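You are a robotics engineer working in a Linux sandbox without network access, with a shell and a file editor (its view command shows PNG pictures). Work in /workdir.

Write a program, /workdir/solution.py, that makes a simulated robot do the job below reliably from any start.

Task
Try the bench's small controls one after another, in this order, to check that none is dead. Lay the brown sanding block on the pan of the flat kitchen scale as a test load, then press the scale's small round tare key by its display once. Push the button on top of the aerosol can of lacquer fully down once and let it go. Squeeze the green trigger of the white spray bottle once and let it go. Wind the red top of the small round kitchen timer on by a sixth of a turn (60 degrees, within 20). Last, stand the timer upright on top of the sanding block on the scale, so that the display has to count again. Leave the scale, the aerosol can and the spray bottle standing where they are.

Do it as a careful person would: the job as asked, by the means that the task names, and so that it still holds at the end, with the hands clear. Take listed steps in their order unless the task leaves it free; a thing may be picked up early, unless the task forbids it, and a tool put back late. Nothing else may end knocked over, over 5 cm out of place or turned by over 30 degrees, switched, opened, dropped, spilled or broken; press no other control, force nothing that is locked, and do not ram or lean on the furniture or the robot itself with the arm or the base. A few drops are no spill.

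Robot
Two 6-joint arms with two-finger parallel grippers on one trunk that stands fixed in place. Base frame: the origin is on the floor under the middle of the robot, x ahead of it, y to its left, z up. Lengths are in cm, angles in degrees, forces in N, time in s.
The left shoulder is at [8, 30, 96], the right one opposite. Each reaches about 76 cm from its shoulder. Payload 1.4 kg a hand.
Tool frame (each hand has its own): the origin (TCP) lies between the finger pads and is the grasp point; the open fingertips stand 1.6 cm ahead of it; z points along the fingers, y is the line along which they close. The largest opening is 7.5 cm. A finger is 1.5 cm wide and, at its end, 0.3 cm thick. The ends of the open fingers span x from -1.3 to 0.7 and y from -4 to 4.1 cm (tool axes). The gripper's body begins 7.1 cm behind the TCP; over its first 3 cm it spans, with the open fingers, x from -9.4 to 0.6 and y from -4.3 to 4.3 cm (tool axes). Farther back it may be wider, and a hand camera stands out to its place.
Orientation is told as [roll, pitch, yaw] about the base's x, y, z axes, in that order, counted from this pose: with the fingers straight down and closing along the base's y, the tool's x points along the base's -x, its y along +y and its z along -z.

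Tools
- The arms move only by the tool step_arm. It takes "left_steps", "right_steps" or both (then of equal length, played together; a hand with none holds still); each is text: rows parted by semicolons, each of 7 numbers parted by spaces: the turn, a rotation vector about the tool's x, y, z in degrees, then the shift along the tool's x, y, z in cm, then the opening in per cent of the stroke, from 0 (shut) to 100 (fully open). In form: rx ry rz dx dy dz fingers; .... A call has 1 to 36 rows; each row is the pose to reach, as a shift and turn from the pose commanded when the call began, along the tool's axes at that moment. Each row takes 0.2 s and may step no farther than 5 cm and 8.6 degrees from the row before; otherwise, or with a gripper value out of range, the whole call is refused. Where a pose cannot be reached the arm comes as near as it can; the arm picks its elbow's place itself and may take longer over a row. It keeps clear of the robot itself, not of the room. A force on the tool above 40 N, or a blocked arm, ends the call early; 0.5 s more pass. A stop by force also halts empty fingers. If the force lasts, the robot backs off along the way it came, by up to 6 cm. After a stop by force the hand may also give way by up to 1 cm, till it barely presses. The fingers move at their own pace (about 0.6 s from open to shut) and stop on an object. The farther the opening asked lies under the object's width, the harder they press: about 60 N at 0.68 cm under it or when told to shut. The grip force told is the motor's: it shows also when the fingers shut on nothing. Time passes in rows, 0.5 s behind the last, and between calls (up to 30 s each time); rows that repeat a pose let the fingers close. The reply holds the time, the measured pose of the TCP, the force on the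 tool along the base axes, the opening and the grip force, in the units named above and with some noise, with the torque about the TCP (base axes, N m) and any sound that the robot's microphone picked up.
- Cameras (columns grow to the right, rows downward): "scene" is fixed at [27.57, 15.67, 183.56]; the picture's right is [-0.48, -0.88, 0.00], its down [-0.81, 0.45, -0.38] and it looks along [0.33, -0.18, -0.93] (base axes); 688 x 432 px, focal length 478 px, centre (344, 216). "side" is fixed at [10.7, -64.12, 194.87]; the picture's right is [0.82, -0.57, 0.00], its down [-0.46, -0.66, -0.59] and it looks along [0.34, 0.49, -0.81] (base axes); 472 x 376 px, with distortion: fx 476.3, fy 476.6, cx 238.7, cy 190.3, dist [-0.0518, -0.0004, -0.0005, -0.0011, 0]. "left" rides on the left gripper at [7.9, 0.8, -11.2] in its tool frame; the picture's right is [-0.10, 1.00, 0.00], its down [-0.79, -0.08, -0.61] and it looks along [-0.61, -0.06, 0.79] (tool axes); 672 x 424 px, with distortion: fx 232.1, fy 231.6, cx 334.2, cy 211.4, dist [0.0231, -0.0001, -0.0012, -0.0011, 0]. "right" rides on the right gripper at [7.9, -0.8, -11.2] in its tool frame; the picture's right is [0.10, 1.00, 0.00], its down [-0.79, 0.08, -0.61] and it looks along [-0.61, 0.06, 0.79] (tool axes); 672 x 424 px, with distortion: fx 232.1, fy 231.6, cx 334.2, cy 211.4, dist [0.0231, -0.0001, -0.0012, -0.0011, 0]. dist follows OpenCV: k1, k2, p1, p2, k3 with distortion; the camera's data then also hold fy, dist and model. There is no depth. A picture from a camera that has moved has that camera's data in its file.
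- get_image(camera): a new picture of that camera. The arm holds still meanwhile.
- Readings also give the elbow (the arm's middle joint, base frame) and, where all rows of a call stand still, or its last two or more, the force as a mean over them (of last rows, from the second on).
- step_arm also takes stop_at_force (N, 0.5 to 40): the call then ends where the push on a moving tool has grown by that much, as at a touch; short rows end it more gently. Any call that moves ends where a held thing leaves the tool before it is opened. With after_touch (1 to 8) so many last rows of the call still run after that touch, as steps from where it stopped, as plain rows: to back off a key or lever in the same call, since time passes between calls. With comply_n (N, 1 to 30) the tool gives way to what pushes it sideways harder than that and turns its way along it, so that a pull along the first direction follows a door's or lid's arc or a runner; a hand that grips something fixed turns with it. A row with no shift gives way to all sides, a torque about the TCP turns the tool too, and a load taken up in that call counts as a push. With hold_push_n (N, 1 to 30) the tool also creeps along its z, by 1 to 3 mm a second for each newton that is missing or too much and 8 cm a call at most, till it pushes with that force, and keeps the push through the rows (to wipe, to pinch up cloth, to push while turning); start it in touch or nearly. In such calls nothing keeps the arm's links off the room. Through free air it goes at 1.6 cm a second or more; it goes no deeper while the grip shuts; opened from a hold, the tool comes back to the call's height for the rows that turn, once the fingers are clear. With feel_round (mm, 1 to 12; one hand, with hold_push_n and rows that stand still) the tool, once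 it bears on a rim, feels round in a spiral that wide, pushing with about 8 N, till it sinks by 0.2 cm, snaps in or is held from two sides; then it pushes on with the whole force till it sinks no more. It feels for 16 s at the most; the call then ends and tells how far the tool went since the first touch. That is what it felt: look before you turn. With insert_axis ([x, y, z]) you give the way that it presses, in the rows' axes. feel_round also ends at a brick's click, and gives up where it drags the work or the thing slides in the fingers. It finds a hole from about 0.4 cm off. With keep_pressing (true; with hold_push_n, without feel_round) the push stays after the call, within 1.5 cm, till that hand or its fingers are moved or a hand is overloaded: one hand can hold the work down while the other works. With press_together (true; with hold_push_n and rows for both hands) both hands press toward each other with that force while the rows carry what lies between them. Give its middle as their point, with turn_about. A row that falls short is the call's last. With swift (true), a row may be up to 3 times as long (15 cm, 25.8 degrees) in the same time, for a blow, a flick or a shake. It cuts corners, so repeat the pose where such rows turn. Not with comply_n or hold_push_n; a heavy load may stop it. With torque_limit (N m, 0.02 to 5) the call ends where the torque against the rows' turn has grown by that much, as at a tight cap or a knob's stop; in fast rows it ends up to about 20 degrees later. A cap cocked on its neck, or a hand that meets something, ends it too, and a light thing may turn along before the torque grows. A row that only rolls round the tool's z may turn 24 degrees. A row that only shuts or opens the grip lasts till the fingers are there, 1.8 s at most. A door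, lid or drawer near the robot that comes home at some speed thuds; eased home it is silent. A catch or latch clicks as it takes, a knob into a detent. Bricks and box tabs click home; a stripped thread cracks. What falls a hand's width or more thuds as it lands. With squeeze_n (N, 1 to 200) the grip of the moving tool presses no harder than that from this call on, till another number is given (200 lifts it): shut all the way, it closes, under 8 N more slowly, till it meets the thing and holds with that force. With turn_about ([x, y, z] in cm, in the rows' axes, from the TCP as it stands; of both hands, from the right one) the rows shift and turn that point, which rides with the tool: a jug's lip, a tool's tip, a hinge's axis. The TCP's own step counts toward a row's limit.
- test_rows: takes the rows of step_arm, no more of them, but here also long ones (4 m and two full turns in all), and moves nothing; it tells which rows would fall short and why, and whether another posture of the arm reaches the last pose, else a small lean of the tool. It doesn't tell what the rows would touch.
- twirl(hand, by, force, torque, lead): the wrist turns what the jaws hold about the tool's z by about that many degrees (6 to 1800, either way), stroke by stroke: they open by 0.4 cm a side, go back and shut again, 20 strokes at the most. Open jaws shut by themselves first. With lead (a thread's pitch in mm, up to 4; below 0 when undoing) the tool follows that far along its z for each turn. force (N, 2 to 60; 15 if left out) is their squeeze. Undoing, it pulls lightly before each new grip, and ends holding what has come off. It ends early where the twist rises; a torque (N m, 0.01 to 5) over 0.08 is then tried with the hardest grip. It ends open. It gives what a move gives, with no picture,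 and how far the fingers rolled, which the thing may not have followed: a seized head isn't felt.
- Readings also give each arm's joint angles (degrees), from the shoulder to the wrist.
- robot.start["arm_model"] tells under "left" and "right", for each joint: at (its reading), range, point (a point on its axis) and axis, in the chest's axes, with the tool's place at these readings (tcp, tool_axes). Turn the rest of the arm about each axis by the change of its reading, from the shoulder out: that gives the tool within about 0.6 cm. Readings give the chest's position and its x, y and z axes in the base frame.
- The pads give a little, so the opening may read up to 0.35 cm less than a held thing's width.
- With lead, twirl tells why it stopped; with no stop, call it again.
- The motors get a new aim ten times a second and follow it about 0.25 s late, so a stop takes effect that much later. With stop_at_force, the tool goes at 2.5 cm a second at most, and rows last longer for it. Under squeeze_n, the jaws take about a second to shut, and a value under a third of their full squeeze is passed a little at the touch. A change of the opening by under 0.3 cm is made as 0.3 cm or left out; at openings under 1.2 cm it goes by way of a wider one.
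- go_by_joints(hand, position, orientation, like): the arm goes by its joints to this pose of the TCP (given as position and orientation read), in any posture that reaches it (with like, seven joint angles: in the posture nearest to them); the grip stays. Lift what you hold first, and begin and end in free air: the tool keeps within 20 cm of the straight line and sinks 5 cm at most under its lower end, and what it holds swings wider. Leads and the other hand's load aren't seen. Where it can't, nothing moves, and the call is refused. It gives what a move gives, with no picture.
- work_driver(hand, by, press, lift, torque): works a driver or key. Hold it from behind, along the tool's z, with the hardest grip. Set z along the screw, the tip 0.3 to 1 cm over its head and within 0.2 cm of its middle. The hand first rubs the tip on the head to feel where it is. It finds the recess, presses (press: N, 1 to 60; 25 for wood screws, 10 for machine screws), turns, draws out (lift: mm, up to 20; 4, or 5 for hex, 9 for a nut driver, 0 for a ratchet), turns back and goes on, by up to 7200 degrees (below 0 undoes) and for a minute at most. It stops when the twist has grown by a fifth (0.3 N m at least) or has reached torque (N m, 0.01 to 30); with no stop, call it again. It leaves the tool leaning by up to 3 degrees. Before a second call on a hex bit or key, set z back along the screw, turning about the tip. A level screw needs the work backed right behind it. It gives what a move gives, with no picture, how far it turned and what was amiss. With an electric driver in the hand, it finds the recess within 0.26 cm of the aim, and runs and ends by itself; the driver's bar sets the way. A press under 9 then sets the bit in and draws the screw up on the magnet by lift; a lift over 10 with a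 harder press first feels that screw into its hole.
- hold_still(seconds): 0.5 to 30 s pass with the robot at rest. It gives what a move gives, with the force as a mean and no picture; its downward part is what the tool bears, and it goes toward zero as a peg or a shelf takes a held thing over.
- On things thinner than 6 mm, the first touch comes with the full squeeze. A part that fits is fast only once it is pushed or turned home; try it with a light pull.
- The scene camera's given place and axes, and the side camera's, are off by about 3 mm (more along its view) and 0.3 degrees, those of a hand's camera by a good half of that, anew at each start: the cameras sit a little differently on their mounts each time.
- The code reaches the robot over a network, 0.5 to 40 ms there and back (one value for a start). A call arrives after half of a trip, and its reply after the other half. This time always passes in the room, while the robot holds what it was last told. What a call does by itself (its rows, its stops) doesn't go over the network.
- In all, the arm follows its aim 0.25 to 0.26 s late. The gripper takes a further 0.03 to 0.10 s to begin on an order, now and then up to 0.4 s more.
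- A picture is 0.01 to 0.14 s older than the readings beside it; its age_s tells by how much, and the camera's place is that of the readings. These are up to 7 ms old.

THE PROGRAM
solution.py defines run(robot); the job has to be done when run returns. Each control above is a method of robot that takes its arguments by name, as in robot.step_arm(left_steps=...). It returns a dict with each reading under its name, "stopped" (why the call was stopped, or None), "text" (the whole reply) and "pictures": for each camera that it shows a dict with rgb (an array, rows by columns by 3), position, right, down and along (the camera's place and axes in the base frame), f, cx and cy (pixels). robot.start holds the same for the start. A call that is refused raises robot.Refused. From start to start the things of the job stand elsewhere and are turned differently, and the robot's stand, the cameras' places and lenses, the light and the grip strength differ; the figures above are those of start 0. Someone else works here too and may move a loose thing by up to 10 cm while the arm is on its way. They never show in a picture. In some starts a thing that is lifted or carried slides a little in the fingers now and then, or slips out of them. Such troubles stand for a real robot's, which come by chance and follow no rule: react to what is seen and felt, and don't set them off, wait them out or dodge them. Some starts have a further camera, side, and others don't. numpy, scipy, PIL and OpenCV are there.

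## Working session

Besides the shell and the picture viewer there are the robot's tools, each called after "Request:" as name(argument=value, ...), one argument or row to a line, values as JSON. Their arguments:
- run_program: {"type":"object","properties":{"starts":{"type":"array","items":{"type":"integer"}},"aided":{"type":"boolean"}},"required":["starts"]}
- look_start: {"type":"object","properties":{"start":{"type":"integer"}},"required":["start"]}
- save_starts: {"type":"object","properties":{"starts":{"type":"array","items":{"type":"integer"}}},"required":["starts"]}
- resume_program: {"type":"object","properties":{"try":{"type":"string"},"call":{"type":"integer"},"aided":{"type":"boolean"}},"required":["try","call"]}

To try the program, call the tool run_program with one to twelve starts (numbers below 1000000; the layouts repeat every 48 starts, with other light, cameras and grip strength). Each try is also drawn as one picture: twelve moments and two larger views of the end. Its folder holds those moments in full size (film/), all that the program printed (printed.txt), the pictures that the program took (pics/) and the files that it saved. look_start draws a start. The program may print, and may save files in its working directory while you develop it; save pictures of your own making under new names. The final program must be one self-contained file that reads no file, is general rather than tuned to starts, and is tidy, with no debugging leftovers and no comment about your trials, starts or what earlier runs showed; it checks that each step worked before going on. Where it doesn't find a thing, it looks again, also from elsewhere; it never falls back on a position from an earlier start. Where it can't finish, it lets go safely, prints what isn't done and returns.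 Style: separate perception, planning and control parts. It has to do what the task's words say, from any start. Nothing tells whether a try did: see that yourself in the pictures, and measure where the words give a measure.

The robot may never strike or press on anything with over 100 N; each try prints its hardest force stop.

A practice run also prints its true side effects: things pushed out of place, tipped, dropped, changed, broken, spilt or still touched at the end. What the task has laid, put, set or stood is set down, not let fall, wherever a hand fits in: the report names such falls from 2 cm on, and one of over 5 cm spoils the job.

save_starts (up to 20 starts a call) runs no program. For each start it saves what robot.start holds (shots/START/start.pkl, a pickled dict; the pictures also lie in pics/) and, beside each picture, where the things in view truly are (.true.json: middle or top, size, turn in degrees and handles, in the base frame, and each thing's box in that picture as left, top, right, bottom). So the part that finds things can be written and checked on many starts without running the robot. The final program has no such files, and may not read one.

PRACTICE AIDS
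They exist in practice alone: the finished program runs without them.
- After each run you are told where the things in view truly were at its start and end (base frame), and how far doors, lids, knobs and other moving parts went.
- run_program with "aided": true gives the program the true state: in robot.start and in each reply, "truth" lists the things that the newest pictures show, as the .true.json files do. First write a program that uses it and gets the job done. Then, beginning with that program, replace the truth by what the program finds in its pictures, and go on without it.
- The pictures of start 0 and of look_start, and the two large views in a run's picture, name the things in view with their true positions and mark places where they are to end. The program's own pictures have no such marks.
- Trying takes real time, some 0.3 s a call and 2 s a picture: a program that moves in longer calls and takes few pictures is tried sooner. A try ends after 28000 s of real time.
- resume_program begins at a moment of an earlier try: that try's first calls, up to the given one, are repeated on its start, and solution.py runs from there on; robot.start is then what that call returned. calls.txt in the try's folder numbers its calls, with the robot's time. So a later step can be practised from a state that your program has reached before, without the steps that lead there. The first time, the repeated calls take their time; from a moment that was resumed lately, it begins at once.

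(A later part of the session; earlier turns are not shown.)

Request:
run_program(
  starts=[112,113,114,115,116,117,118,119,120,121,122,123],
)

```text
start 112: the program ran to its end; ended at 256 s after 126 calls; force stops 0; side effects: none; picture: runs/046_start112/film.png
truly, at the start (base frame, cm): sanding block middle [38.6, 10.9, 81.5], turned 19.0 degrees; kitchen scale pan top [51.8, -5.0, 81.8], turned -90.0 degrees; kitchen scale tare button middle [41.4, -10.5, 81.9], slid to -0.0 (shut 0.0, open 0.2); lacquer spray button middle [60.0, -23.0, 99.2], slid to -0.0 (shut 0.0, open 0.3); spray bottle trigger middle [45.0, -34.9, 102.5], turned to -0.0 degrees (shut 0.0, open 20.0); dial middle [58.0, 15.8, 84.8], turned to 0.0 degrees (shut 0.0, open 355.0); kitchen timer middle [58.0, 15.8, 81.7], turned -49.0 degrees; rubber stamp middle [43.0, 20.0, 83.9], turned -90.0 degrees; spray bottle middle [45.0, -31.3, 93.5], turned 90.0 degrees; middle table drawer middle [56.1, 45.0, 70.1], slid to 0.0 (shut 0.0, open 32.0); kitchen scale middle [50.0, -5.0, 80.9], turned -90.0 degrees; lacquer spray can middle [60.0, -23.0, 89.0], turned -90.0 degrees; right table drawer middle [56.1, -5.5, 70.1], slid to 0.0 (shut 0.0, open 32.0); paint can key middle [65.0, 54.8, 80.3], turned -78.0 degrees
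truly, at the end (base frame, cm): sanding block middle [52.1, -5.2, 83.3], turned 19.0 degrees; kitchen scale pan top [51.8, -5.0, 81.8], turned -90.0 degrees; kitchen scale tare button middle [41.4, -10.5, 81.9], slid to -0.0 (shut 0.0, open 0.2); lacquer spray button middle [60.0, -23.0, 99.2], slid to -0.0 (shut 0.0, open 0.3); spray bottle trigger middle [44.8, -35.0, 102.5], turned to -0.0 degrees (shut 0.0, open 20.0); dial middle [52.0, -5.2, 89.6], turned to 61.5 degrees (shut 0.0, open 355.0); kitchen timer middle [52.0, -5.2, 86.5], turned -53.0 degrees; spray bottle middle [44.9, -31.3, 93.5], turned 89.0 degrees; rubber stamp middle [43.0, 20.0, 83.9], turned -90.0 degrees; lacquer spray can middle [60.0, -23.0, 89.0], turned -90.0 degrees; kitchen scale middle [50.0, -5.0, 80.9], turned -90.0 degrees
truly, parts that move: kitchen scale tare button slides from 0 (shut) to 2 (open) mm: -0 at the start, -0 to 2 on the way, -0 at the end; lacquer spray button slides from 0 (shut) to 3 (open) mm: -0 at the start, -0 to -0 on the way, -0 at the end; spray bottle trigger turns from 0 (shut) to 20 (open) degrees: -0 at the start, -0 to 20 on the way, -0 at the end; dial turns from 0 (shut) to 355 (open) degrees: 0 at the start, 0 to 67.4 on the way, 61.5 at the end; middle table drawer slides from 0 (shut) to 320 (open) mm: 0 at the start, 0 to 0 on the way, 0 at the end; right table drawer slides from 0 (shut) to 320 (open) mm: 0 at the start, 0 to 0 on the way, 0 at the end
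All steps are done. Clicks heard: scale 1, can 1, bottle 1. The dial was read at 65 degrees.

start 113: the program ran to its end; ended at 306 s after 148 calls; force stops 0; side effects: none; picture: runs/046_start113/film.png
truly, at the start (base frame, cm): sanding block middle [50.9, 16.1, 81.5], turned -174.0 degrees; kitchen scale pan top [61.8, 0.0, 81.8], turned -90.0 degrees; kitchen scale tare button middle [51.4, -5.5, 81.9], slid to -0.0 (shut 0.0, open 0.2); lacquer spray button middle [70.0, -18.0, 99.2], slid to -0.0 (shut 0.0, open 0.3); spray bottle trigger middle [55.0, -29.9, 102.5], turned to -0.0 degrees (shut 0.0, open 20.0); dial middle [67.6, 30.1, 84.8], turned to 0.0 degrees (shut 0.0, open 355.0); kitchen timer middle [67.6, 30.1, 81.7], turned 8.0 degrees; rubber stamp middle [53.0, 25.0, 83.9], turned -90.0 degrees; spray bottle middle [55.0, -26.3, 93.5], turned 90.0 degrees; kitchen scale middle [60.0, 0.0, 80.9], turned -90.0 degrees; middle table drawer middle [66.1, 50.0, 70.1], slid to 0.0 (shut 0.0, open 32.0); lacquer spray can middle [70.0, -18.0, 89.0], turned -90.0 degrees
truly, at the end (base frame, cm): sanding block middle [62.1, -0.2, 83.3], turned 170.0 degrees; kitchen scale pan top [61.8, 0.0, 81.8], turned -90.0 degrees; kitchen scale tare button middle [51.4, -5.5, 81.9], slid to -0.0 (shut 0.0, open 0.2); lacquer spray button middle [70.0, -18.0, 99.2], slid to -0.0 (shut 0.0, open 0.3); spray bottle trigger middle [54.9, -30.0, 102.5], turned to -0.0 degrees (shut 0.0, open 20.0); dial middle [61.9, -0.1, 89.6], turned to 54.3 degrees (shut 0.0, open 355.0); kitchen timer middle [61.9, -0.1, 86.5], turned -71.0 degrees; spray bottle middle [54.9, -26.3, 93.5], turned 90.0 degrees; rubber stamp middle [53.0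, 25.0, 83.9], turned -90.0 degrees
truly, parts that move: kitchen scale tare button slides from 0 (shut) to 2 (open) mm: -0 at the start, -0 to 2 on the way, -0 at the end; lacquer spray button slides from 0 (shut) to 3 (open) mm: -0 at the start, -0 to -0 on the way, -0 at the end; spray bottle trigger turns from 0 (shut) to 20 (open) degrees: -0 at the start, -0 to 20 on the way, -0 at the end; dial turns from 0 (shut) to 355 (open) degrees: 0 at the start, 0 to 60.6 on the way, 54.3 at the end; middle table drawer slides from 0 (shut) to 320 (open) mm: 0 at the start, 0 to 0 on the way, 0 at the end; right table drawer slides from 0 (shut) to 320 (open) mm: 0 at the start, 0 to 0 on the way, 0 at the end
All steps are done. Clicks heard: scale 1, can 1, bottle 1. The dial was read at 61 degrees.

start 114: the program ran to its end; ended at 261 s after 121 calls; force stops 0; side effects: none; picture: runs/046_start114/film.png
truly, at the start (base frame, cm): sanding block middle [48.0, 14.0, 81.5], turned -90.0 degrees; kitchen scale pan top [56.8, 0.0, 81.8], turned -90.0 degrees; kitchen scale tare button middle [46.4, -5.5, 81.9], slid to -0.0 (shut 0.0, open 0.2); lacquer spray button middle [65.0, -18.0, 99.2], slid to -0.0 (shut 0.0, open 0.3); spray bottle trigger middle [50.0, -29.9, 102.5], turned to -0.0 degrees (shut 0.0, open 20.0); dial middle [61.9, 24.5, 84.8], turned to 0.0 degrees (shut 0.0, open 355.0); kitchen timer middle [61.9, 24.5, 81.7], turned -72.0 degrees; rubber stamp middle [48.0, 25.0, 83.9], turned -90.0 degrees; spray bottle middle [50.0, -26.3, 93.5], turned 90.0 degrees; middle table drawer middle [61.1, 50.0, 70.1], slid to 0.0 (shut 0.0, open 32.0); kitchen scale middle [55.0, 0.0, 80.9], turned -90.0 degrees; lacquer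 spray can middle [65.0, -18.0, 89.0], turned -90.0 degrees; right table drawer middle [61.1, -0.5, 70.1], slid to 0.0 (shut 0.0, open 32.0); paint can key middle [70.0, 59.8, 80.3], turned -78.0 degrees
truly, at the end (base frame, cm): sanding block middle [57.0, -0.4, 83.3], turned -41.0 degrees; kitchen scale pan top [56.8, 0.0, 81.8], turned -90.0 degrees; kitchen scale tare button middle [46.4, -5.5, 81.9], slid to -0.0 (shut 0.0, open 0.2); lacquer spray button middle [65.0, -18.0, 99.2], slid to -0.0 (shut 0.0, open 0.3); spray bottle trigger middle [49.5, -29.7, 102.5], turned to -0.0 degrees (shut 0.0, open 20.0); dial middle [57.4, -0.4, 89.6], turned to 60.6 degrees (shut 0.0, open 355.0); kitchen timer middle [57.4, -0.4, 86.5], turned -78.0 degrees; spray bottle middle [49.8, -26.1, 93.5], turned 85.0 degrees; rubber stamp middle [48.0, 25.0, 83.9], turned -90.0 degrees; lacquer spray can middle [65.0, -18.0, 89.0], turned -90.0 degrees
truly, parts that move: kitchen scale tare button slides from 0 (shut) to 2 (open) mm: -0 at the start, -0 to 2 on the way, -0 at the end; lacquer spray button slides from 0 (shut) to 3 (open) mm: -0 at the start, -0 to -0 on the way, -0 at the end; spray bottle trigger turns from 0 (shut) to 20 (open) degrees: -0 at the start, -0 to 20 on the way, -0 at the end; dial turns from 0 (shut) to 355 (open) degrees: 0 at the start, 0 to 68.1 on the way, 60.6 at the end; middle table drawer slides from 0 (shut) to 320 (open) mm: 0 at the start, 0 to 0 on the way, 0 at the end; right table drawer slides from 0 (shut) to 320 (open) mm: 0 at the start, 0 to 0 on the way, 0 at the end
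All steps are done. Clicks heard: scale 1, can 1, bottle 1. The dial was read at 63 degrees.

start 115: the program ran to its end; ended at 335 s after 161 calls; force stops 0; side effects: none; picture: runs/046_start115/film.png
truly, at the start (base frame, cm): sanding block middle [48.0, 14.0, 81.5], turned -90.0 degrees; kitchen scale pan top [56.8, 0.0, 81.8], turned -90.0 degrees; kitchen scale tare button middle [46.4, -5.5, 81.9], slid to -0.0 (shut 0.0, open 0.2); lacquer spray button middle [65.0, -18.0, 99.2], slid to -0.0 (shut 0.0, open 0.3); spray bottle trigger middle [50.0, -29.9, 102.5], turned to -0.0 degrees (shut 0.0, open 20.0); dial middle [68.4, 14.9, 84.8], turned to 0.0 degrees (shut 0.0, open 355.0); kitchen timer middle [68.4, 14.9, 81.7], turned 125.0 degrees; rubber stamp middle [48.0, 25.0, 83.9], turned -90.0 degrees; spray bottle middle [50.0, -26.3, 93.5], turned 90.0 degrees; middle table drawer middle [61.1, 50.0, 70.1], slid to 0.0 (shut 0.0, open 32.0); kitchen scale middle [55.0, 0.0, 80.9], turned -90.0 degrees; lacquer spray can middle [65.0, -18.0, 89.0], turned -90.0 degrees; right table drawer middle [61.1, -0.5, 70.1], slid to 0.0 (shut 0.0, open 32.0); paint can key middle [70.0, 59.8, 80.3], turned -78.0 degrees
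truly, at the end (base frame, cm): sanding block middle [57.0, 0.3, 83.3], turned -101.0 degrees; kitchen scale pan top [56.8, 0.0, 81.8], turned -90.0 degrees; kitchen scale tare button middle [46.4, -5.5, 81.9], slid to -0.0 (shut 0.0, open 0.2); lacquer spray button middle [65.0, -18.0, 99.2], slid to -0.0 (shut 0.0, open 0.3); spray bottle trigger middle [50.0, -29.9, 102.5], turned to -0.0 degrees (shut 0.0, open 20.0); dial middle [56.8, 0.3, 89.6], turned to 60.2 degrees (shut 0.0, open 355.0); kitchen timer middle [56.8, 0.3, 86.5], turned -45.0 degrees; spray bottle middle [50.0, -26.3, 93.5], turned 90.0 degrees; rubber stamp middle [48.0, 25.0, 83.9], turned -90.0 degrees; lacquer spray can middle [65.0, -18.0, 89.0], turned -90.0 degrees
truly, parts that move: kitchen scale tare button slides from 0 (shut) to 2 (open) mm: -0 at the start, -0 to 2 on the way, -0 at the end; lacquer spray button slides from 0 (shut) to 3 (open) mm: -0 at the start, -0 to -0 on the way, -0 at the end; spray bottle trigger turns from 0 (shut) to 20 (open) degrees: -0 at the start, -0 to 20 on the way, -0 at the end; dial turns from 0 (shut) to 355 (open) degrees: 0 at the start, 0 to 67.9 on the way, 60.2 at the end; middle table drawer slides from 0 (shut) to 320 (open) mm: 0 at the start, 0 to 0 on the way, 0 at the end; right table drawer slides from 0 (shut) to 320 (open) mm: 0 at the start, 0 to 0 on the way, 0 at the end
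All steps are done. Clicks heard: scale 1, can 1, bottle 1. The dial was read at 65 degrees.

start 116: the program ran to its end; ended at 288 s after 136 calls; force stops 0; side effects: none; picture: runs/046_start116/film.png
truly, at the start (base frame, cm): sanding block middle [48.2, 15.7, 81.5], turned 176.0 degrees; kitchen scale pan top [56.8, 0.0, 81.8], turned -90.0 degrees; kitchen scale tare button middle [46.4, -5.5, 81.9], slid to -0.0 (shut 0.0, open 0.2); lacquer spray button middle [65.0, -18.0, 99.2], slid to -0.0 (shut 0.0, open 0.3); spray bottle trigger middle [50.0, -29.9, 102.5], turned to -0.0 degrees (shut 0.0, open 20.0); dial middle [60.2, 17.6, 84.8], turned to 0.0 degrees (shut 0.0, open 355.0); kitchen timer middle [60.2, 17.6, 81.7], turned 34.0 degrees; rubber stamp middle [48.0, 25.0, 83.9], turned -90.0 degrees; spray bottle middle [50.0, -26.3, 93.5], turned 90.0 degrees; middle table drawer middle [61.1, 50.0, 70.1], slid to 0.0 (shut 0.0, open 32.0); kitchen scale middle [55.0, 0.0, 80.9], turned -90.0 degrees; lacquer spray can middle [65.0, -18.0, 89.0], turned -90.0 degrees; right table drawer middle [61.1, -0.5, 70.1], slid to 0.0 (shut 0.0, open 32.0); paint can key middle [70.0, 59.8, 80.3], turned -78.0 degrees
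truly, at the end (base frame, cm): sanding block middle [57.1, -0.1, 83.3], turned 170.0 degrees; kitchen scale pan top [56.8, 0.0, 81.8], turned -90.0 degrees; kitchen scale tare button middle [46.4, -5.5, 81.9], slid to -0.0 (shut 0.0, open 0.2); lacquer spray button middle [65.0, -18.0, 99.2], slid to -0.0 (shut 0.0, open 0.3); spray bottle trigger middle [50.0, -30.1, 102.5], turned to -0.0 degrees (shut 0.0, open 20.0); dial middle [56.8, -0.2, 89.6], turned to 60.5 degrees (shut 0.0, open 355.0); kitchen timer middle [56.8, -0.2, 86.5], turned -37.0 degrees; spray bottle middle [50.0, -26.5, 93.5], turned 90.0 degrees; rubber stamp middle [48.0, 25.0, 83.9], turned -90.0 degrees; lacquer spray can middle [65.0, -18.0, 89.0], turned -90.0 degrees
truly, parts that move: kitchen scale tare button slides from 0 (shut) to 2 (open) mm: -0 at the start, -0 to 2 on the way, -0 at the end; lacquer spray button slides from 0 (shut) to 3 (open) mm: -0 at the start, -0 to -0 on the way, -0 at the end; spray bottle trigger turns from 0 (shut) to 20 (open) degrees: -0 at the start, -0 to 20 on the way, -0 at the end; dial turns from 0 (shut) to 355 (open) degrees: 0 at the start, 0 to 66.9 on the way, 60.5 at the end; middle table drawer slides from 0 (shut) to 320 (open) mm: 0 at the start, 0 to 0 on the way, 0 at the end; right table drawer slides from 0 (shut) to 320 (open) mm: 0 at the start, 0 to 0 on the way, 0 at the end
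All steps are done. Clicks heard: scale 1, can 1, bottle 1. The dial was read at 65 degrees.

start 117: the program ran to its end; ended at 233 s after 106 calls; force stops 0; side effects: none; picture: runs/046_start117/film.png
truly, at the start (base frame, cm): sanding block middle [43.0, 14.0, 81.5], turned -90.0 degrees; kitchen scale pan top [51.8, 0.0, 81.8], turned -90.0 degrees; kitchen scale tare button middle [41.4, -5.5, 81.9], slid to -0.0 (shut 0.0, open 0.2); lacquer spray button middle [60.0, -18.0, 99.2], slid to -0.0 (shut 0.0, open 0.3); spray bottle trigger middle [45.4, -30.0, 102.5], turned to -0.0 degrees (shut 0.0, open 20.0); dial middle [59.2, 27.6, 84.8], turned to 0.0 degrees (shut 0.0, open 355.0); kitchen timer middle [59.2, 27.6, 81.7], turned -100.0 degrees; rubber stamp middle [43.0, 25.0, 83.9], turned -90.0 degrees; spray bottle middle [45.1, -26.3, 93.5], turned 94.0 degrees; lacquer spray can middle [60.0, -18.0, 89.0], turned -90.0 degrees; middle table drawer middle [56.1, 50.0, 70.1], slid to 0.0 (shut 0.0, open 32.0); kitchen scale middle [50.0, 0.0, 80.9], turned -90.0 degrees; right table drawer middle [56.1, -0.5, 70.1], slid to 0.0 (shut 0.0, open 32.0); paint can key middle [65.0, 59.8, 80.3], turned -78.0 degrees
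truly, at the end (base frame, cm): sanding block middle [51.9, 0.1, 83.3], turned -90.0 degrees; kitchen scale pan top [51.8, 0.0, 81.8], turned -90.0 degrees; kitchen scale tare button middle [41.4, -5.5, 81.9], slid to -0.0 (shut 0.0, open 0.2); lacquer spray button middle [60.0, -18.0, 99.2], slid to -0.0 (shut 0.0, open 0.3); spray bottle trigger middle [45.0, -30.0, 102.5], turned to -0.0 degrees (shut 0.0, open 20.0); dial middle [51.8, 0.2, 89.6], turned to 64.0 degrees (shut 0.0, open 355.0); kitchen timer middle [51.8, 0.2, 86.5], turned -100.0 degrees; spray bottle middle [44.9, -26.3, 93.5], turned 91.0 degrees; rubber stamp middle [43.0, 25.0, 83.9], turned -90.0 degrees; lacquer spray can middle [60.0, -18.0, 89.0], turned -90.0 degrees
truly, parts that move: kitchen scale tare button slides from 0 (shut) to 2 (open) mm: -0 at the start, -0 to 2 on the way, -0 at the end; lacquer spray button slides from 0 (shut) to 3 (open) mm: -0 at the start, -0 to -0 on the way, -0 at the end; spray bottle trigger turns from 0 (shut) to 20 (open) degrees: -0 at the start, -0 to 20 on the way, -0 at the end; dial turns from 0 (shut) to 355 (open) degrees: 0 at the start, 0 to 68.4 on the way, 64 at the end; middle table drawer slides from 0 (shut) to 320 (open) mm: 0 at the start, 0 to 0 on the way, 0 at the end; right table drawer slides from 0 (shut) to 320 (open) mm: 0 at the start, 0 to 0 on the way, 0 at the end
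All steps are done. Clicks heard: scale 1, can 1, bottle 1. The dial was read at 67 degrees.

start 118: the program ran to its end; ended at 240 s after 110 calls; force stops 0; side effects: none; picture: runs/046_start118/film.png
truly, at the start (base frame, cm): sanding block middle [48.4, 9.5, 81.5], turned 8.0 degrees; kitchen scale pan top [61.8, -5.0, 81.8], turned -90.0 degrees; kitchen scale tare button middle [51.4, -10.5, 81.9], slid to -0.0 (shut 0.0, open 0.2); lacquer spray button middle [70.0, -23.0, 99.2], slid to -0.0 (shut 0.0, open 0.3); spray bottle trigger middle [55.0, -34.9, 102.5], turned to -0.0 degrees (shut 0.0, open 20.0); dial middle [67.2, 23.1, 84.8], turned to 0.0 degrees (shut 0.0, open 355.0); kitchen timer middle [67.2, 23.1, 81.7], turned -127.0 degrees; rubber stamp middle [53.0, 20.0, 83.9], turned -90.0 degrees; spray bottle middle [55.0, -31.3, 93.5], turned 90.0 degrees; middle table drawer middle [66.1, 45.0, 70.1], slid to 0.0 (shut 0.0, open 32.0); kitchen scale middle [60.0, -5.0, 80.9], turned -90.0 degrees; lacquer spray can middle [70.0, -23.0, 89.0], turned -90.0 degrees; paint can key middle [75.0, 54.8, 80.3], turned -78.0 degrees
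truly, at the end (base frame, cm): sanding block middle [62.2, -4.7, 83.3], turned 10.0 degrees; kitchen scale pan top [61.8, -5.0, 81.8], turned -90.0 degrees; kitchen scale tare button middle [51.4, -10.5, 81.9], slid to -0.0 (shut 0.0, open 0.2); lacquer spray button middle [70.0, -23.0, 99.2], slid to -0.0 (shut 0.0, open 0.3); spray bottle trigger middle [54.8, -34.9, 102.5], turned to -0.0 degrees (shut 0.0, open 20.0); dial middle [62.0, -4.9, 89.6], turned to 63.2 degrees (shut 0.0, open 355.0); kitchen timer middle [62.0, -4.9, 86.5], turned -139.0 degrees; spray bottle middle [54.9, -31.2, 93.5], turned 89.0 degrees; rubber stamp middle [53.0, 20.0, 83.9], turned -90.0 degrees; lacquer spray can middle [70.0, -23.0, 89.0], turned -90.0 degrees
truly, parts that move: kitchen scale tare button slides from 0 (shut) to 2 (open) mm: -0 at the start, -0 to 2 on the way, -0 at the end; lacquer spray button slides from 0 (shut) to 3 (open) mm: -0 at the start, -0 to -0 on the way, -0 at the end; spray bottle trigger turns from 0 (shut) to 20 (open) degrees: -0 at the start, -0 to 20 on the way, -0 at the end; dial turns from 0 (shut) to 355 (open) degrees: 0 at the start, 0 to 68.1 on the way, 63.2 at the end; middle table drawer slides from 0 (shut) to 320 (open) mm: 0 at the start, 0 to 0 on the way, 0 at the end; right table drawer slides from 0 (shut) to 320 (open) mm: 0 at the start, 0 to 0 on the way, 0 at the end
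All steps are done. Clicks heard: scale 1, can 1, bottle 1. The dial was read at 64 degrees.

start 119: the program ran to its end; ended at 478 s after 227 calls; force stops 0; side effects: none; picture: runs/046_start119/film.png
truly, at the start (base frame, cm): sanding block middle [50.0, 15.5, 81.5], turned -177.0 degrees; kitchen scale pan top [61.8, 0.0, 81.8], turned -90.0 degrees; kitchen scale tare button middle [51.4, -5.5, 81.9], slid to -0.0 (shut 0.0, open 0.2); lacquer spray button middle [70.0, -18.0, 99.2], slid to -0.0 (shut 0.0, open 0.3); spray bottle trigger middle [55.0, -29.9, 102.5], turned to -0.0 degrees (shut 0.0, open 20.0); dial middle [70.9, 21.4, 84.8], turned to 0.0 degrees (shut 0.0, open 355.0); kitchen timer middle [70.9, 21.4, 81.7], turned 151.0 degrees; rubber stamp middle [53.0, 25.0, 83.9], turned -90.0 degrees; spray bottle middle [55.0, -26.3, 93.5], turned 90.0 degrees; kitchen scale middle [60.0, 0.0, 80.9], turned -90.0 degrees; middle table drawer middle [66.1, 50.0, 70.1], slid to 0.0 (shut 0.0, open 32.0); lacquer spray can middle [70.0, -18.0, 89.0], turned -90.0 degrees; right table drawer middle [66.1, -0.5, 70.1], slid to 0.0 (shut 0.0, open 32.0)
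truly, at the end (base frame, cm): sanding block middle [62.2, -0.1, 83.3], turned 170.0 degrees; kitchen scale pan top [61.8, 0.0, 81.8], turned -90.0 degrees; kitchen scale tare button middle [51.4, -5.5, 81.9], slid to -0.0 (shut 0.0, open 0.2); lacquer spray button middle [70.0, -18.0, 99.2], slid to -0.0 (shut 0.0, open 0.3); spray bottle trigger middle [55.0, -30.0, 102.5], turned to -0.0 degrees (shut 0.0, open 20.0); dial middle [62.2, -0.3, 89.6], turned to 65.1 degrees (shut 0.0, open 355.0); kitchen timer middle [62.2, -0.3, 86.5], turned -84.0 degrees; spray bottle middle [55.0, -26.3, 93.5], turned 90.0 degrees; rubber stamp middle [53.0, 25.0, 83.9], turned -90.0 degrees
truly, parts that move: kitchen scale tare button slides from 0 (shut) to 2 (open) mm: -0 at the start, -0 to 2 on the way, -0 at the end; lacquer spray button slides from 0 (shut) to 3 (open) mm: -0 at the start, -0 to -0 on the way, -0 at the end; spray bottle trigger turns from 0 (shut) to 20 (open) degrees: -0 at the start, -0 to 20 on the way, -0 at the end; dial turns from 0 (shut) to 355 (open) degrees: 0 at the start, 0 to 69.8 on the way, 65.1 at the end; middle table drawer slides from 0 (shut) to 320 (open) mm: 0 at the start, 0 to 0 on the way, 0 at the end; right table drawer slides from 0 (shut) to 320 (open) mm: 0 at the start, 0 to 0 on the way, 0 at the end
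All steps are done. Clicks heard: scale 1, can 1, bottle 1. The dial was read at 69 degrees.

start 120: the program ran to its end; ended at 256 s after 117 calls; force stops 0; side effects: none; picture: runs/046_start120/film.png
truly, at the start (base frame, cm): sanding block middle [53.2, 16.1, 81.5], turned -13.0 degrees; kitchen scale pan top [61.8, 0.0, 81.8], turned -90.0 degrees; kitchen scale tare button middle [51.4, -5.5, 81.9], slid to -0.0 (shut 0.0, open 0.2); lacquer spray button middle [70.0, -18.0, 99.2], slid to -0.0 (shut 0.0, open 0.3); spray bottle trigger middle [55.0, -29.9, 102.5], turned to -0.0 degrees (shut 0.0, open 20.0); dial middle [64.9, 28.5, 84.8], turned to 0.0 degrees (shut 0.0, open 355.0); kitchen timer middle [64.9, 28.5, 81.7], turned -61.0 degrees; rubber stamp middle [53.0, 25.0, 83.9], turned -90.0 degrees; spray bottle middle [55.0, -26.3, 93.5], turned 90.0 degrees; kitchen scale middle [60.0, 0.0, 80.9], turned -90.0 degrees; middle table drawer middle [66.1, 50.0, 70.1], slid to 0.0 (shut 0.0, open 32.0); lacquer spray can middle [70.0, -18.0, 89.0], turned -90.0 degrees; right table drawer middle [66.1, -0.5, 70.1], slid to 0.0 (shut 0.0, open 32.0)
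truly, at the end (base frame, cm): sanding block middle [62.1, -0.3, 83.3], turned -20.0 degrees; kitchen scale pan top [61.8, 0.0, 81.8], turned -90.0 degrees; kitchen scale tare button middle [51.4, -5.5, 81.9], slid to -0.0 (shut 0.0, open 0.2); lacquer spray button middle [70.0, -18.0, 99.2], slid to -0.0 (shut 0.0, open 0.3); spray bottle trigger middle [54.9, -30.1, 102.5], turned to -0.0 degrees (shut 0.0, open 20.0); dial middle [61.8, 0.0, 89.6], turned to 61.8 degrees (shut 0.0, open 355.0); kitchen timer middle [61.8, 0.0, 86.5], turned -69.0 degrees; spray bottle middle [54.9, -26.4, 93.5], turned 90.0 degrees; rubber stamp middle [53.0, 25.0, 83.9], turned -90.0 degrees
truly, parts that move: kitchen scale tare button slides from 0 (shut) to 2 (open) mm: -0 at the start, -0 to 2 on the way, -0 at the end; lacquer spray button slides from 0 (shut) to 3 (open) mm: -0 at the start, -0 to -0 on the way, -0 at the end; spray bottle trigger turns from 0 (shut) to 20 (open) degrees: -0 at the start, -0 to 20 on the way, -0 at the end; dial turns from 0 (shut) to 355 (open) degrees: 0 at the start, 0 to 67.9 on the way, 61.8 at the end; middle table drawer slides from 0 (shut) to 320 (open) mm: 0 at the start, 0 to 0 on the way, 0 at the end; right table drawer slides from 0 (shut) to 320 (open) mm: 0 at the start, 0 to 0 on the way, 0 at the end
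All steps are done. Clicks heard: scale 1, can 1, bottle 1. The dial was read at 66 degrees.

start 121: the program ran to its end; ended at 301 s after 139 calls; force stops 0; side effects: none; picture: runs/046_start121/film.png
truly, at the start (base frame, cm): sanding block middle [53.1, 20.3, 81.5], turned 18.0 degrees; kitchen scale pan top [56.8, 5.0, 81.8], turned -90.0 degrees; kitchen scale tare button middle [46.4, -0.5, 81.9], slid to -0.0 (shut 0.0, open 0.2); lacquer spray button middle [65.0, -13.0, 99.2], slid to -0.0 (shut 0.0, open 0.3); spray bottle trigger middle [50.0, -24.9, 102.5], turned to -0.0 degrees (shut 0.0, open 20.0); dial middle [57.3, 32.3, 84.8], turned to 0.0 degrees (shut 0.0, open 355.0); kitchen timer middle [57.3, 32.3, 81.7], turned 19.0 degrees; rubber stamp middle [48.0, 30.0, 83.9], turned -90.0 degrees; spray bottle middle [50.0, -21.3, 93.5], turned 90.0 degrees; kitchen scale middle [55.0, 5.0, 80.9], turned -90.0 degrees; middle table drawer middle [61.1, 55.0, 70.1], slid to 0.0 (shut 0.0, open 32.0); right table drawer middle [61.1, 4.5, 70.1], slid to 0.0 (shut 0.0, open 32.0); lacquer spray can middle [65.0, -13.0, 89.0], turned -90.0 degrees
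truly, at the end (base frame, cm): sanding block middle [56.9, 5.2, 83.3], turned 1.0 degrees; kitchen scale pan top [56.8, 5.0, 81.8], turned -90.0 degrees; kitchen scale tare button middle [46.4, -0.5, 81.9], slid to -0.0 (shut 0.0, open 0.2); lacquer spray button middle [65.0, -13.0, 99.2], slid to -0.0 (shut 0.0, open 0.3); spray bottle trigger middle [49.9, -25.0, 102.5], turned to -0.0 degrees (shut 0.0, open 20.0); dial middle [57.0, 5.2, 89.6], turned to 61.0 degrees (shut 0.0, open 355.0); kitchen timer middle [57.0, 5.2, 86.5], turned -104.0 degrees; spray bottle middle [49.9, -21.3, 93.5], turned 89.0 degrees; rubber stamp middle [48.0, 30.0, 83.9], turned -90.0 degrees
truly, parts that move: kitchen scale tare button slides from 0 (shut) to 2 (open) mm: -0 at the start, -0 to 2 on the way, -0 at the end; lacquer spray button slides from 0 (shut) to 3 (open) mm: -0 at the start, -0 to -0 on the way, -0 at the end; spray bottle trigger turns from 0 (shut) to 20 (open) degrees: -0 at the start, -0 to 20 on the way, -0 at the end; dial turns from 0 (shut) to 355 (open) degrees: 0 at the start, 0 to 65.5 on the way, 61 at the end; middle table drawer slides from 0 (shut) to 320 (open) mm: 0 at the start, 0 to 0 on the way, 0 at the end; right table drawer slides from 0 (shut) to 320 (open) mm: 0 at the start, 0 to 0 on the way, 0 at the end
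All steps are done. Clicks heard: scale 1, can 1, bottle 1. The dial was read at 64 degrees.

start 122: the program ran to its end; ended at 477 s after 226 calls; force stops 0; side effects: none; picture: runs/046_start122/film.png
truly, at the start (base frame, cm): sanding block middle [55.4, 19.1, 81.5], turned 168.0 degrees; kitchen scale pan top [61.8, 5.0, 81.8], turned -90.0 degrees; kitchen scale tare button middle [51.4, -0.5, 81.9], slid to -0.0 (shut 0.0, open 0.2); lacquer spray button middle [70.0, -13.0, 99.2], slid to -0.0 (shut 0.0, open 0.3); spray bottle trigger middle [55.0, -24.9, 102.5], turned to -0.0 degrees (shut 0.0, open 20.0); dial middle [62.5, 37.8, 84.8], turned to 0.0 degrees (shut 0.0, open 355.0); kitchen timer middle [62.5, 37.8, 81.7], turned -147.0 degrees; rubber stamp middle [53.0, 30.0, 83.9], turned -90.0 degrees; spray bottle middle [55.0, -21.3, 93.5], turned 90.0 degrees; kitchen scale middle [60.0, 5.0, 80.9], turned -90.0 degrees; lacquer spray can middle [70.0, -13.0, 89.0], turned -90.0 degrees; middle table drawer middle [66.1, 55.0, 70.1], slid to 0.0 (shut 0.0, open 32.0); right table drawer middle [66.1, 4.5, 70.1], slid to 0.0 (shut 0.0, open 32.0)
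truly, at the end (base frame, cm): sanding block middle [62.2, 4.8, 83.3], turned 160.0 degrees; kitchen scale pan top [61.8, 5.0, 81.8], turned -90.0 degrees; kitchen scale tare button middle [51.4, -0.5, 81.9], slid to -0.0 (shut 0.0, open 0.2); lacquer spray button middle [70.0, -13.0, 99.2], slid to -0.0 (shut 0.0, open 0.3); spray bottle trigger middle [54.9, -25.0, 102.5], turned to -0.0 degrees (shut 0.0, open 20.0); dial middle [62.3, 4.8, 89.6], turned to 61.6 degrees (shut 0.0, open 355.0); kitchen timer middle [62.3, 4.8, 86.5], turned -82.0 degrees; spray bottle middle [55.0, -21.4, 93.5], turned 90.0 degrees; rubber stamp middle [53.0, 30.0, 83.9], turned -90.0 degrees
truly, parts that move: kitchen scale tare button slides from 0 (shut) to 2 (open) mm: -0 at the start, -0 to 2 on the way, -0 at the end; lacquer spray button slides from 0 (shut) to 3 (open) mm: -0 at the start, -0 to -0 on the way, -0 at the end; spray bottle trigger turns from 0 (shut) to 20 (open) degrees: -0 at the start, -0 to 20 on the way, -0 at the end; dial turns from 0 (shut) to 355 (open) degrees: 0 at the start, 0 to 66 on the way, 61.6 at the end; middle table drawer slides from 0 (shut) to 320 (open) mm: 0 at the start, 0 to 0 on the way, 0 at the end; right table drawer slides from 0 (shut) to 320 (open) mm: 0 at the start, 0 to 0 on the way, 0 at the end
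All steps are done. Clicks heard: scale 1, can 1, bottle 1. The dial was read at 65 degrees.

start 123: the program ran to its end; ended at 338 s after 164 calls; force stops 0; side effects: none; picture: runs/046_start123/film.png
truly, at the start (base frame, cm): sanding block middle [48.6, 20.4, 81.5], turned -14.0 degrees; kitchen scale pan top [61.8, 5.0, 81.8], turned -90.0 degrees; kitchen scale tare button middle [51.4, -0.5, 81.9], slid to -0.0 (shut 0.0, open 0.2); lacquer spray button middle [70.0, -13.0, 99.2], slid to -0.0 (shut 0.0, open 0.3); spray bottle trigger middle [55.0, -24.9, 102.5], turned to -0.0 degrees (shut 0.0, open 20.0); dial middle [72.2, 21.3, 84.8], turned to 0.0 degrees (shut 0.0, open 355.0); kitchen timer middle [72.2, 21.3, 81.7], turned 104.0 degrees; rubber stamp middle [53.0, 30.0, 83.9], turned -90.0 degrees; spray bottle middle [55.0, -21.3, 93.5], turned 90.0 degrees; kitchen scale middle [60.0, 5.0, 80.9], turned -90.0 degrees; lacquer spray can middle [70.0, -13.0, 89.0], turned -90.0 degrees; middle table drawer middle [66.1, 55.0, 70.1], slid to 0.0 (shut 0.0, open 32.0); right table drawer middle [66.1, 4.5, 70.1], slid to 0.0 (shut 0.0, open 32.0)
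truly, at the end (base frame, cm): sanding block middle [62.1, 4.9, 83.3], turned -20.0 degrees; kitchen scale pan top [61.8, 5.0, 81.8], turned -90.0 degrees; kitchen scale tare button middle [51.4, -0.5, 81.9], slid to -0.0 (shut 0.0, open 0.2); lacquer spray button middle [70.0, -13.0, 99.2], slid to -0.0 (shut 0.0, open 0.3); spray bottle trigger middle [54.8, -24.7, 102.5], turned to -0.0 degrees (shut 0.0, open 20.0); dial middle [61.7, 4.9, 89.6], turned to 61.0 degrees (shut 0.0, open 355.0); kitchen timer middle [61.7, 4.9, 86.5], turned -32.0 degrees; rubber stamp middle [53.0, 30.0, 83.9], turned -90.0 degrees; spray bottle middle [54.9, -21.1, 93.5], turned 88.0 degrees
truly, parts that move: kitchen scale tare button slides from 0 (shut) to 2 (open) mm: -0 at the start, -0 to 2 on the way, -0 at the end; lacquer spray button slides from 0 (shut) to 3 (open) mm: -0 at the start, -0 to -0 on the way, -0 at the end; spray bottle trigger turns from 0 (shut) to 20 (open) degrees: -0 at the start, -0 to 20 on the way, -0 at the end; dial turns from 0 (shut) to 355 (open) degrees: 0 at the start, 0 to 67.2 on the way, 61 at the end; middle table drawer slides from 0 (shut) to 320 (open) mm: 0 at the start, 0 to 0 on the way, 0 at the end; right table drawer slides from 0 (shut) to 320 (open) mm: 0 at the start, 0 to 0 on the way, 0 at the end
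All steps are done. Clicks heard: scale 1, can 1, bottle 1. The dial was read at 65 degrees.
```

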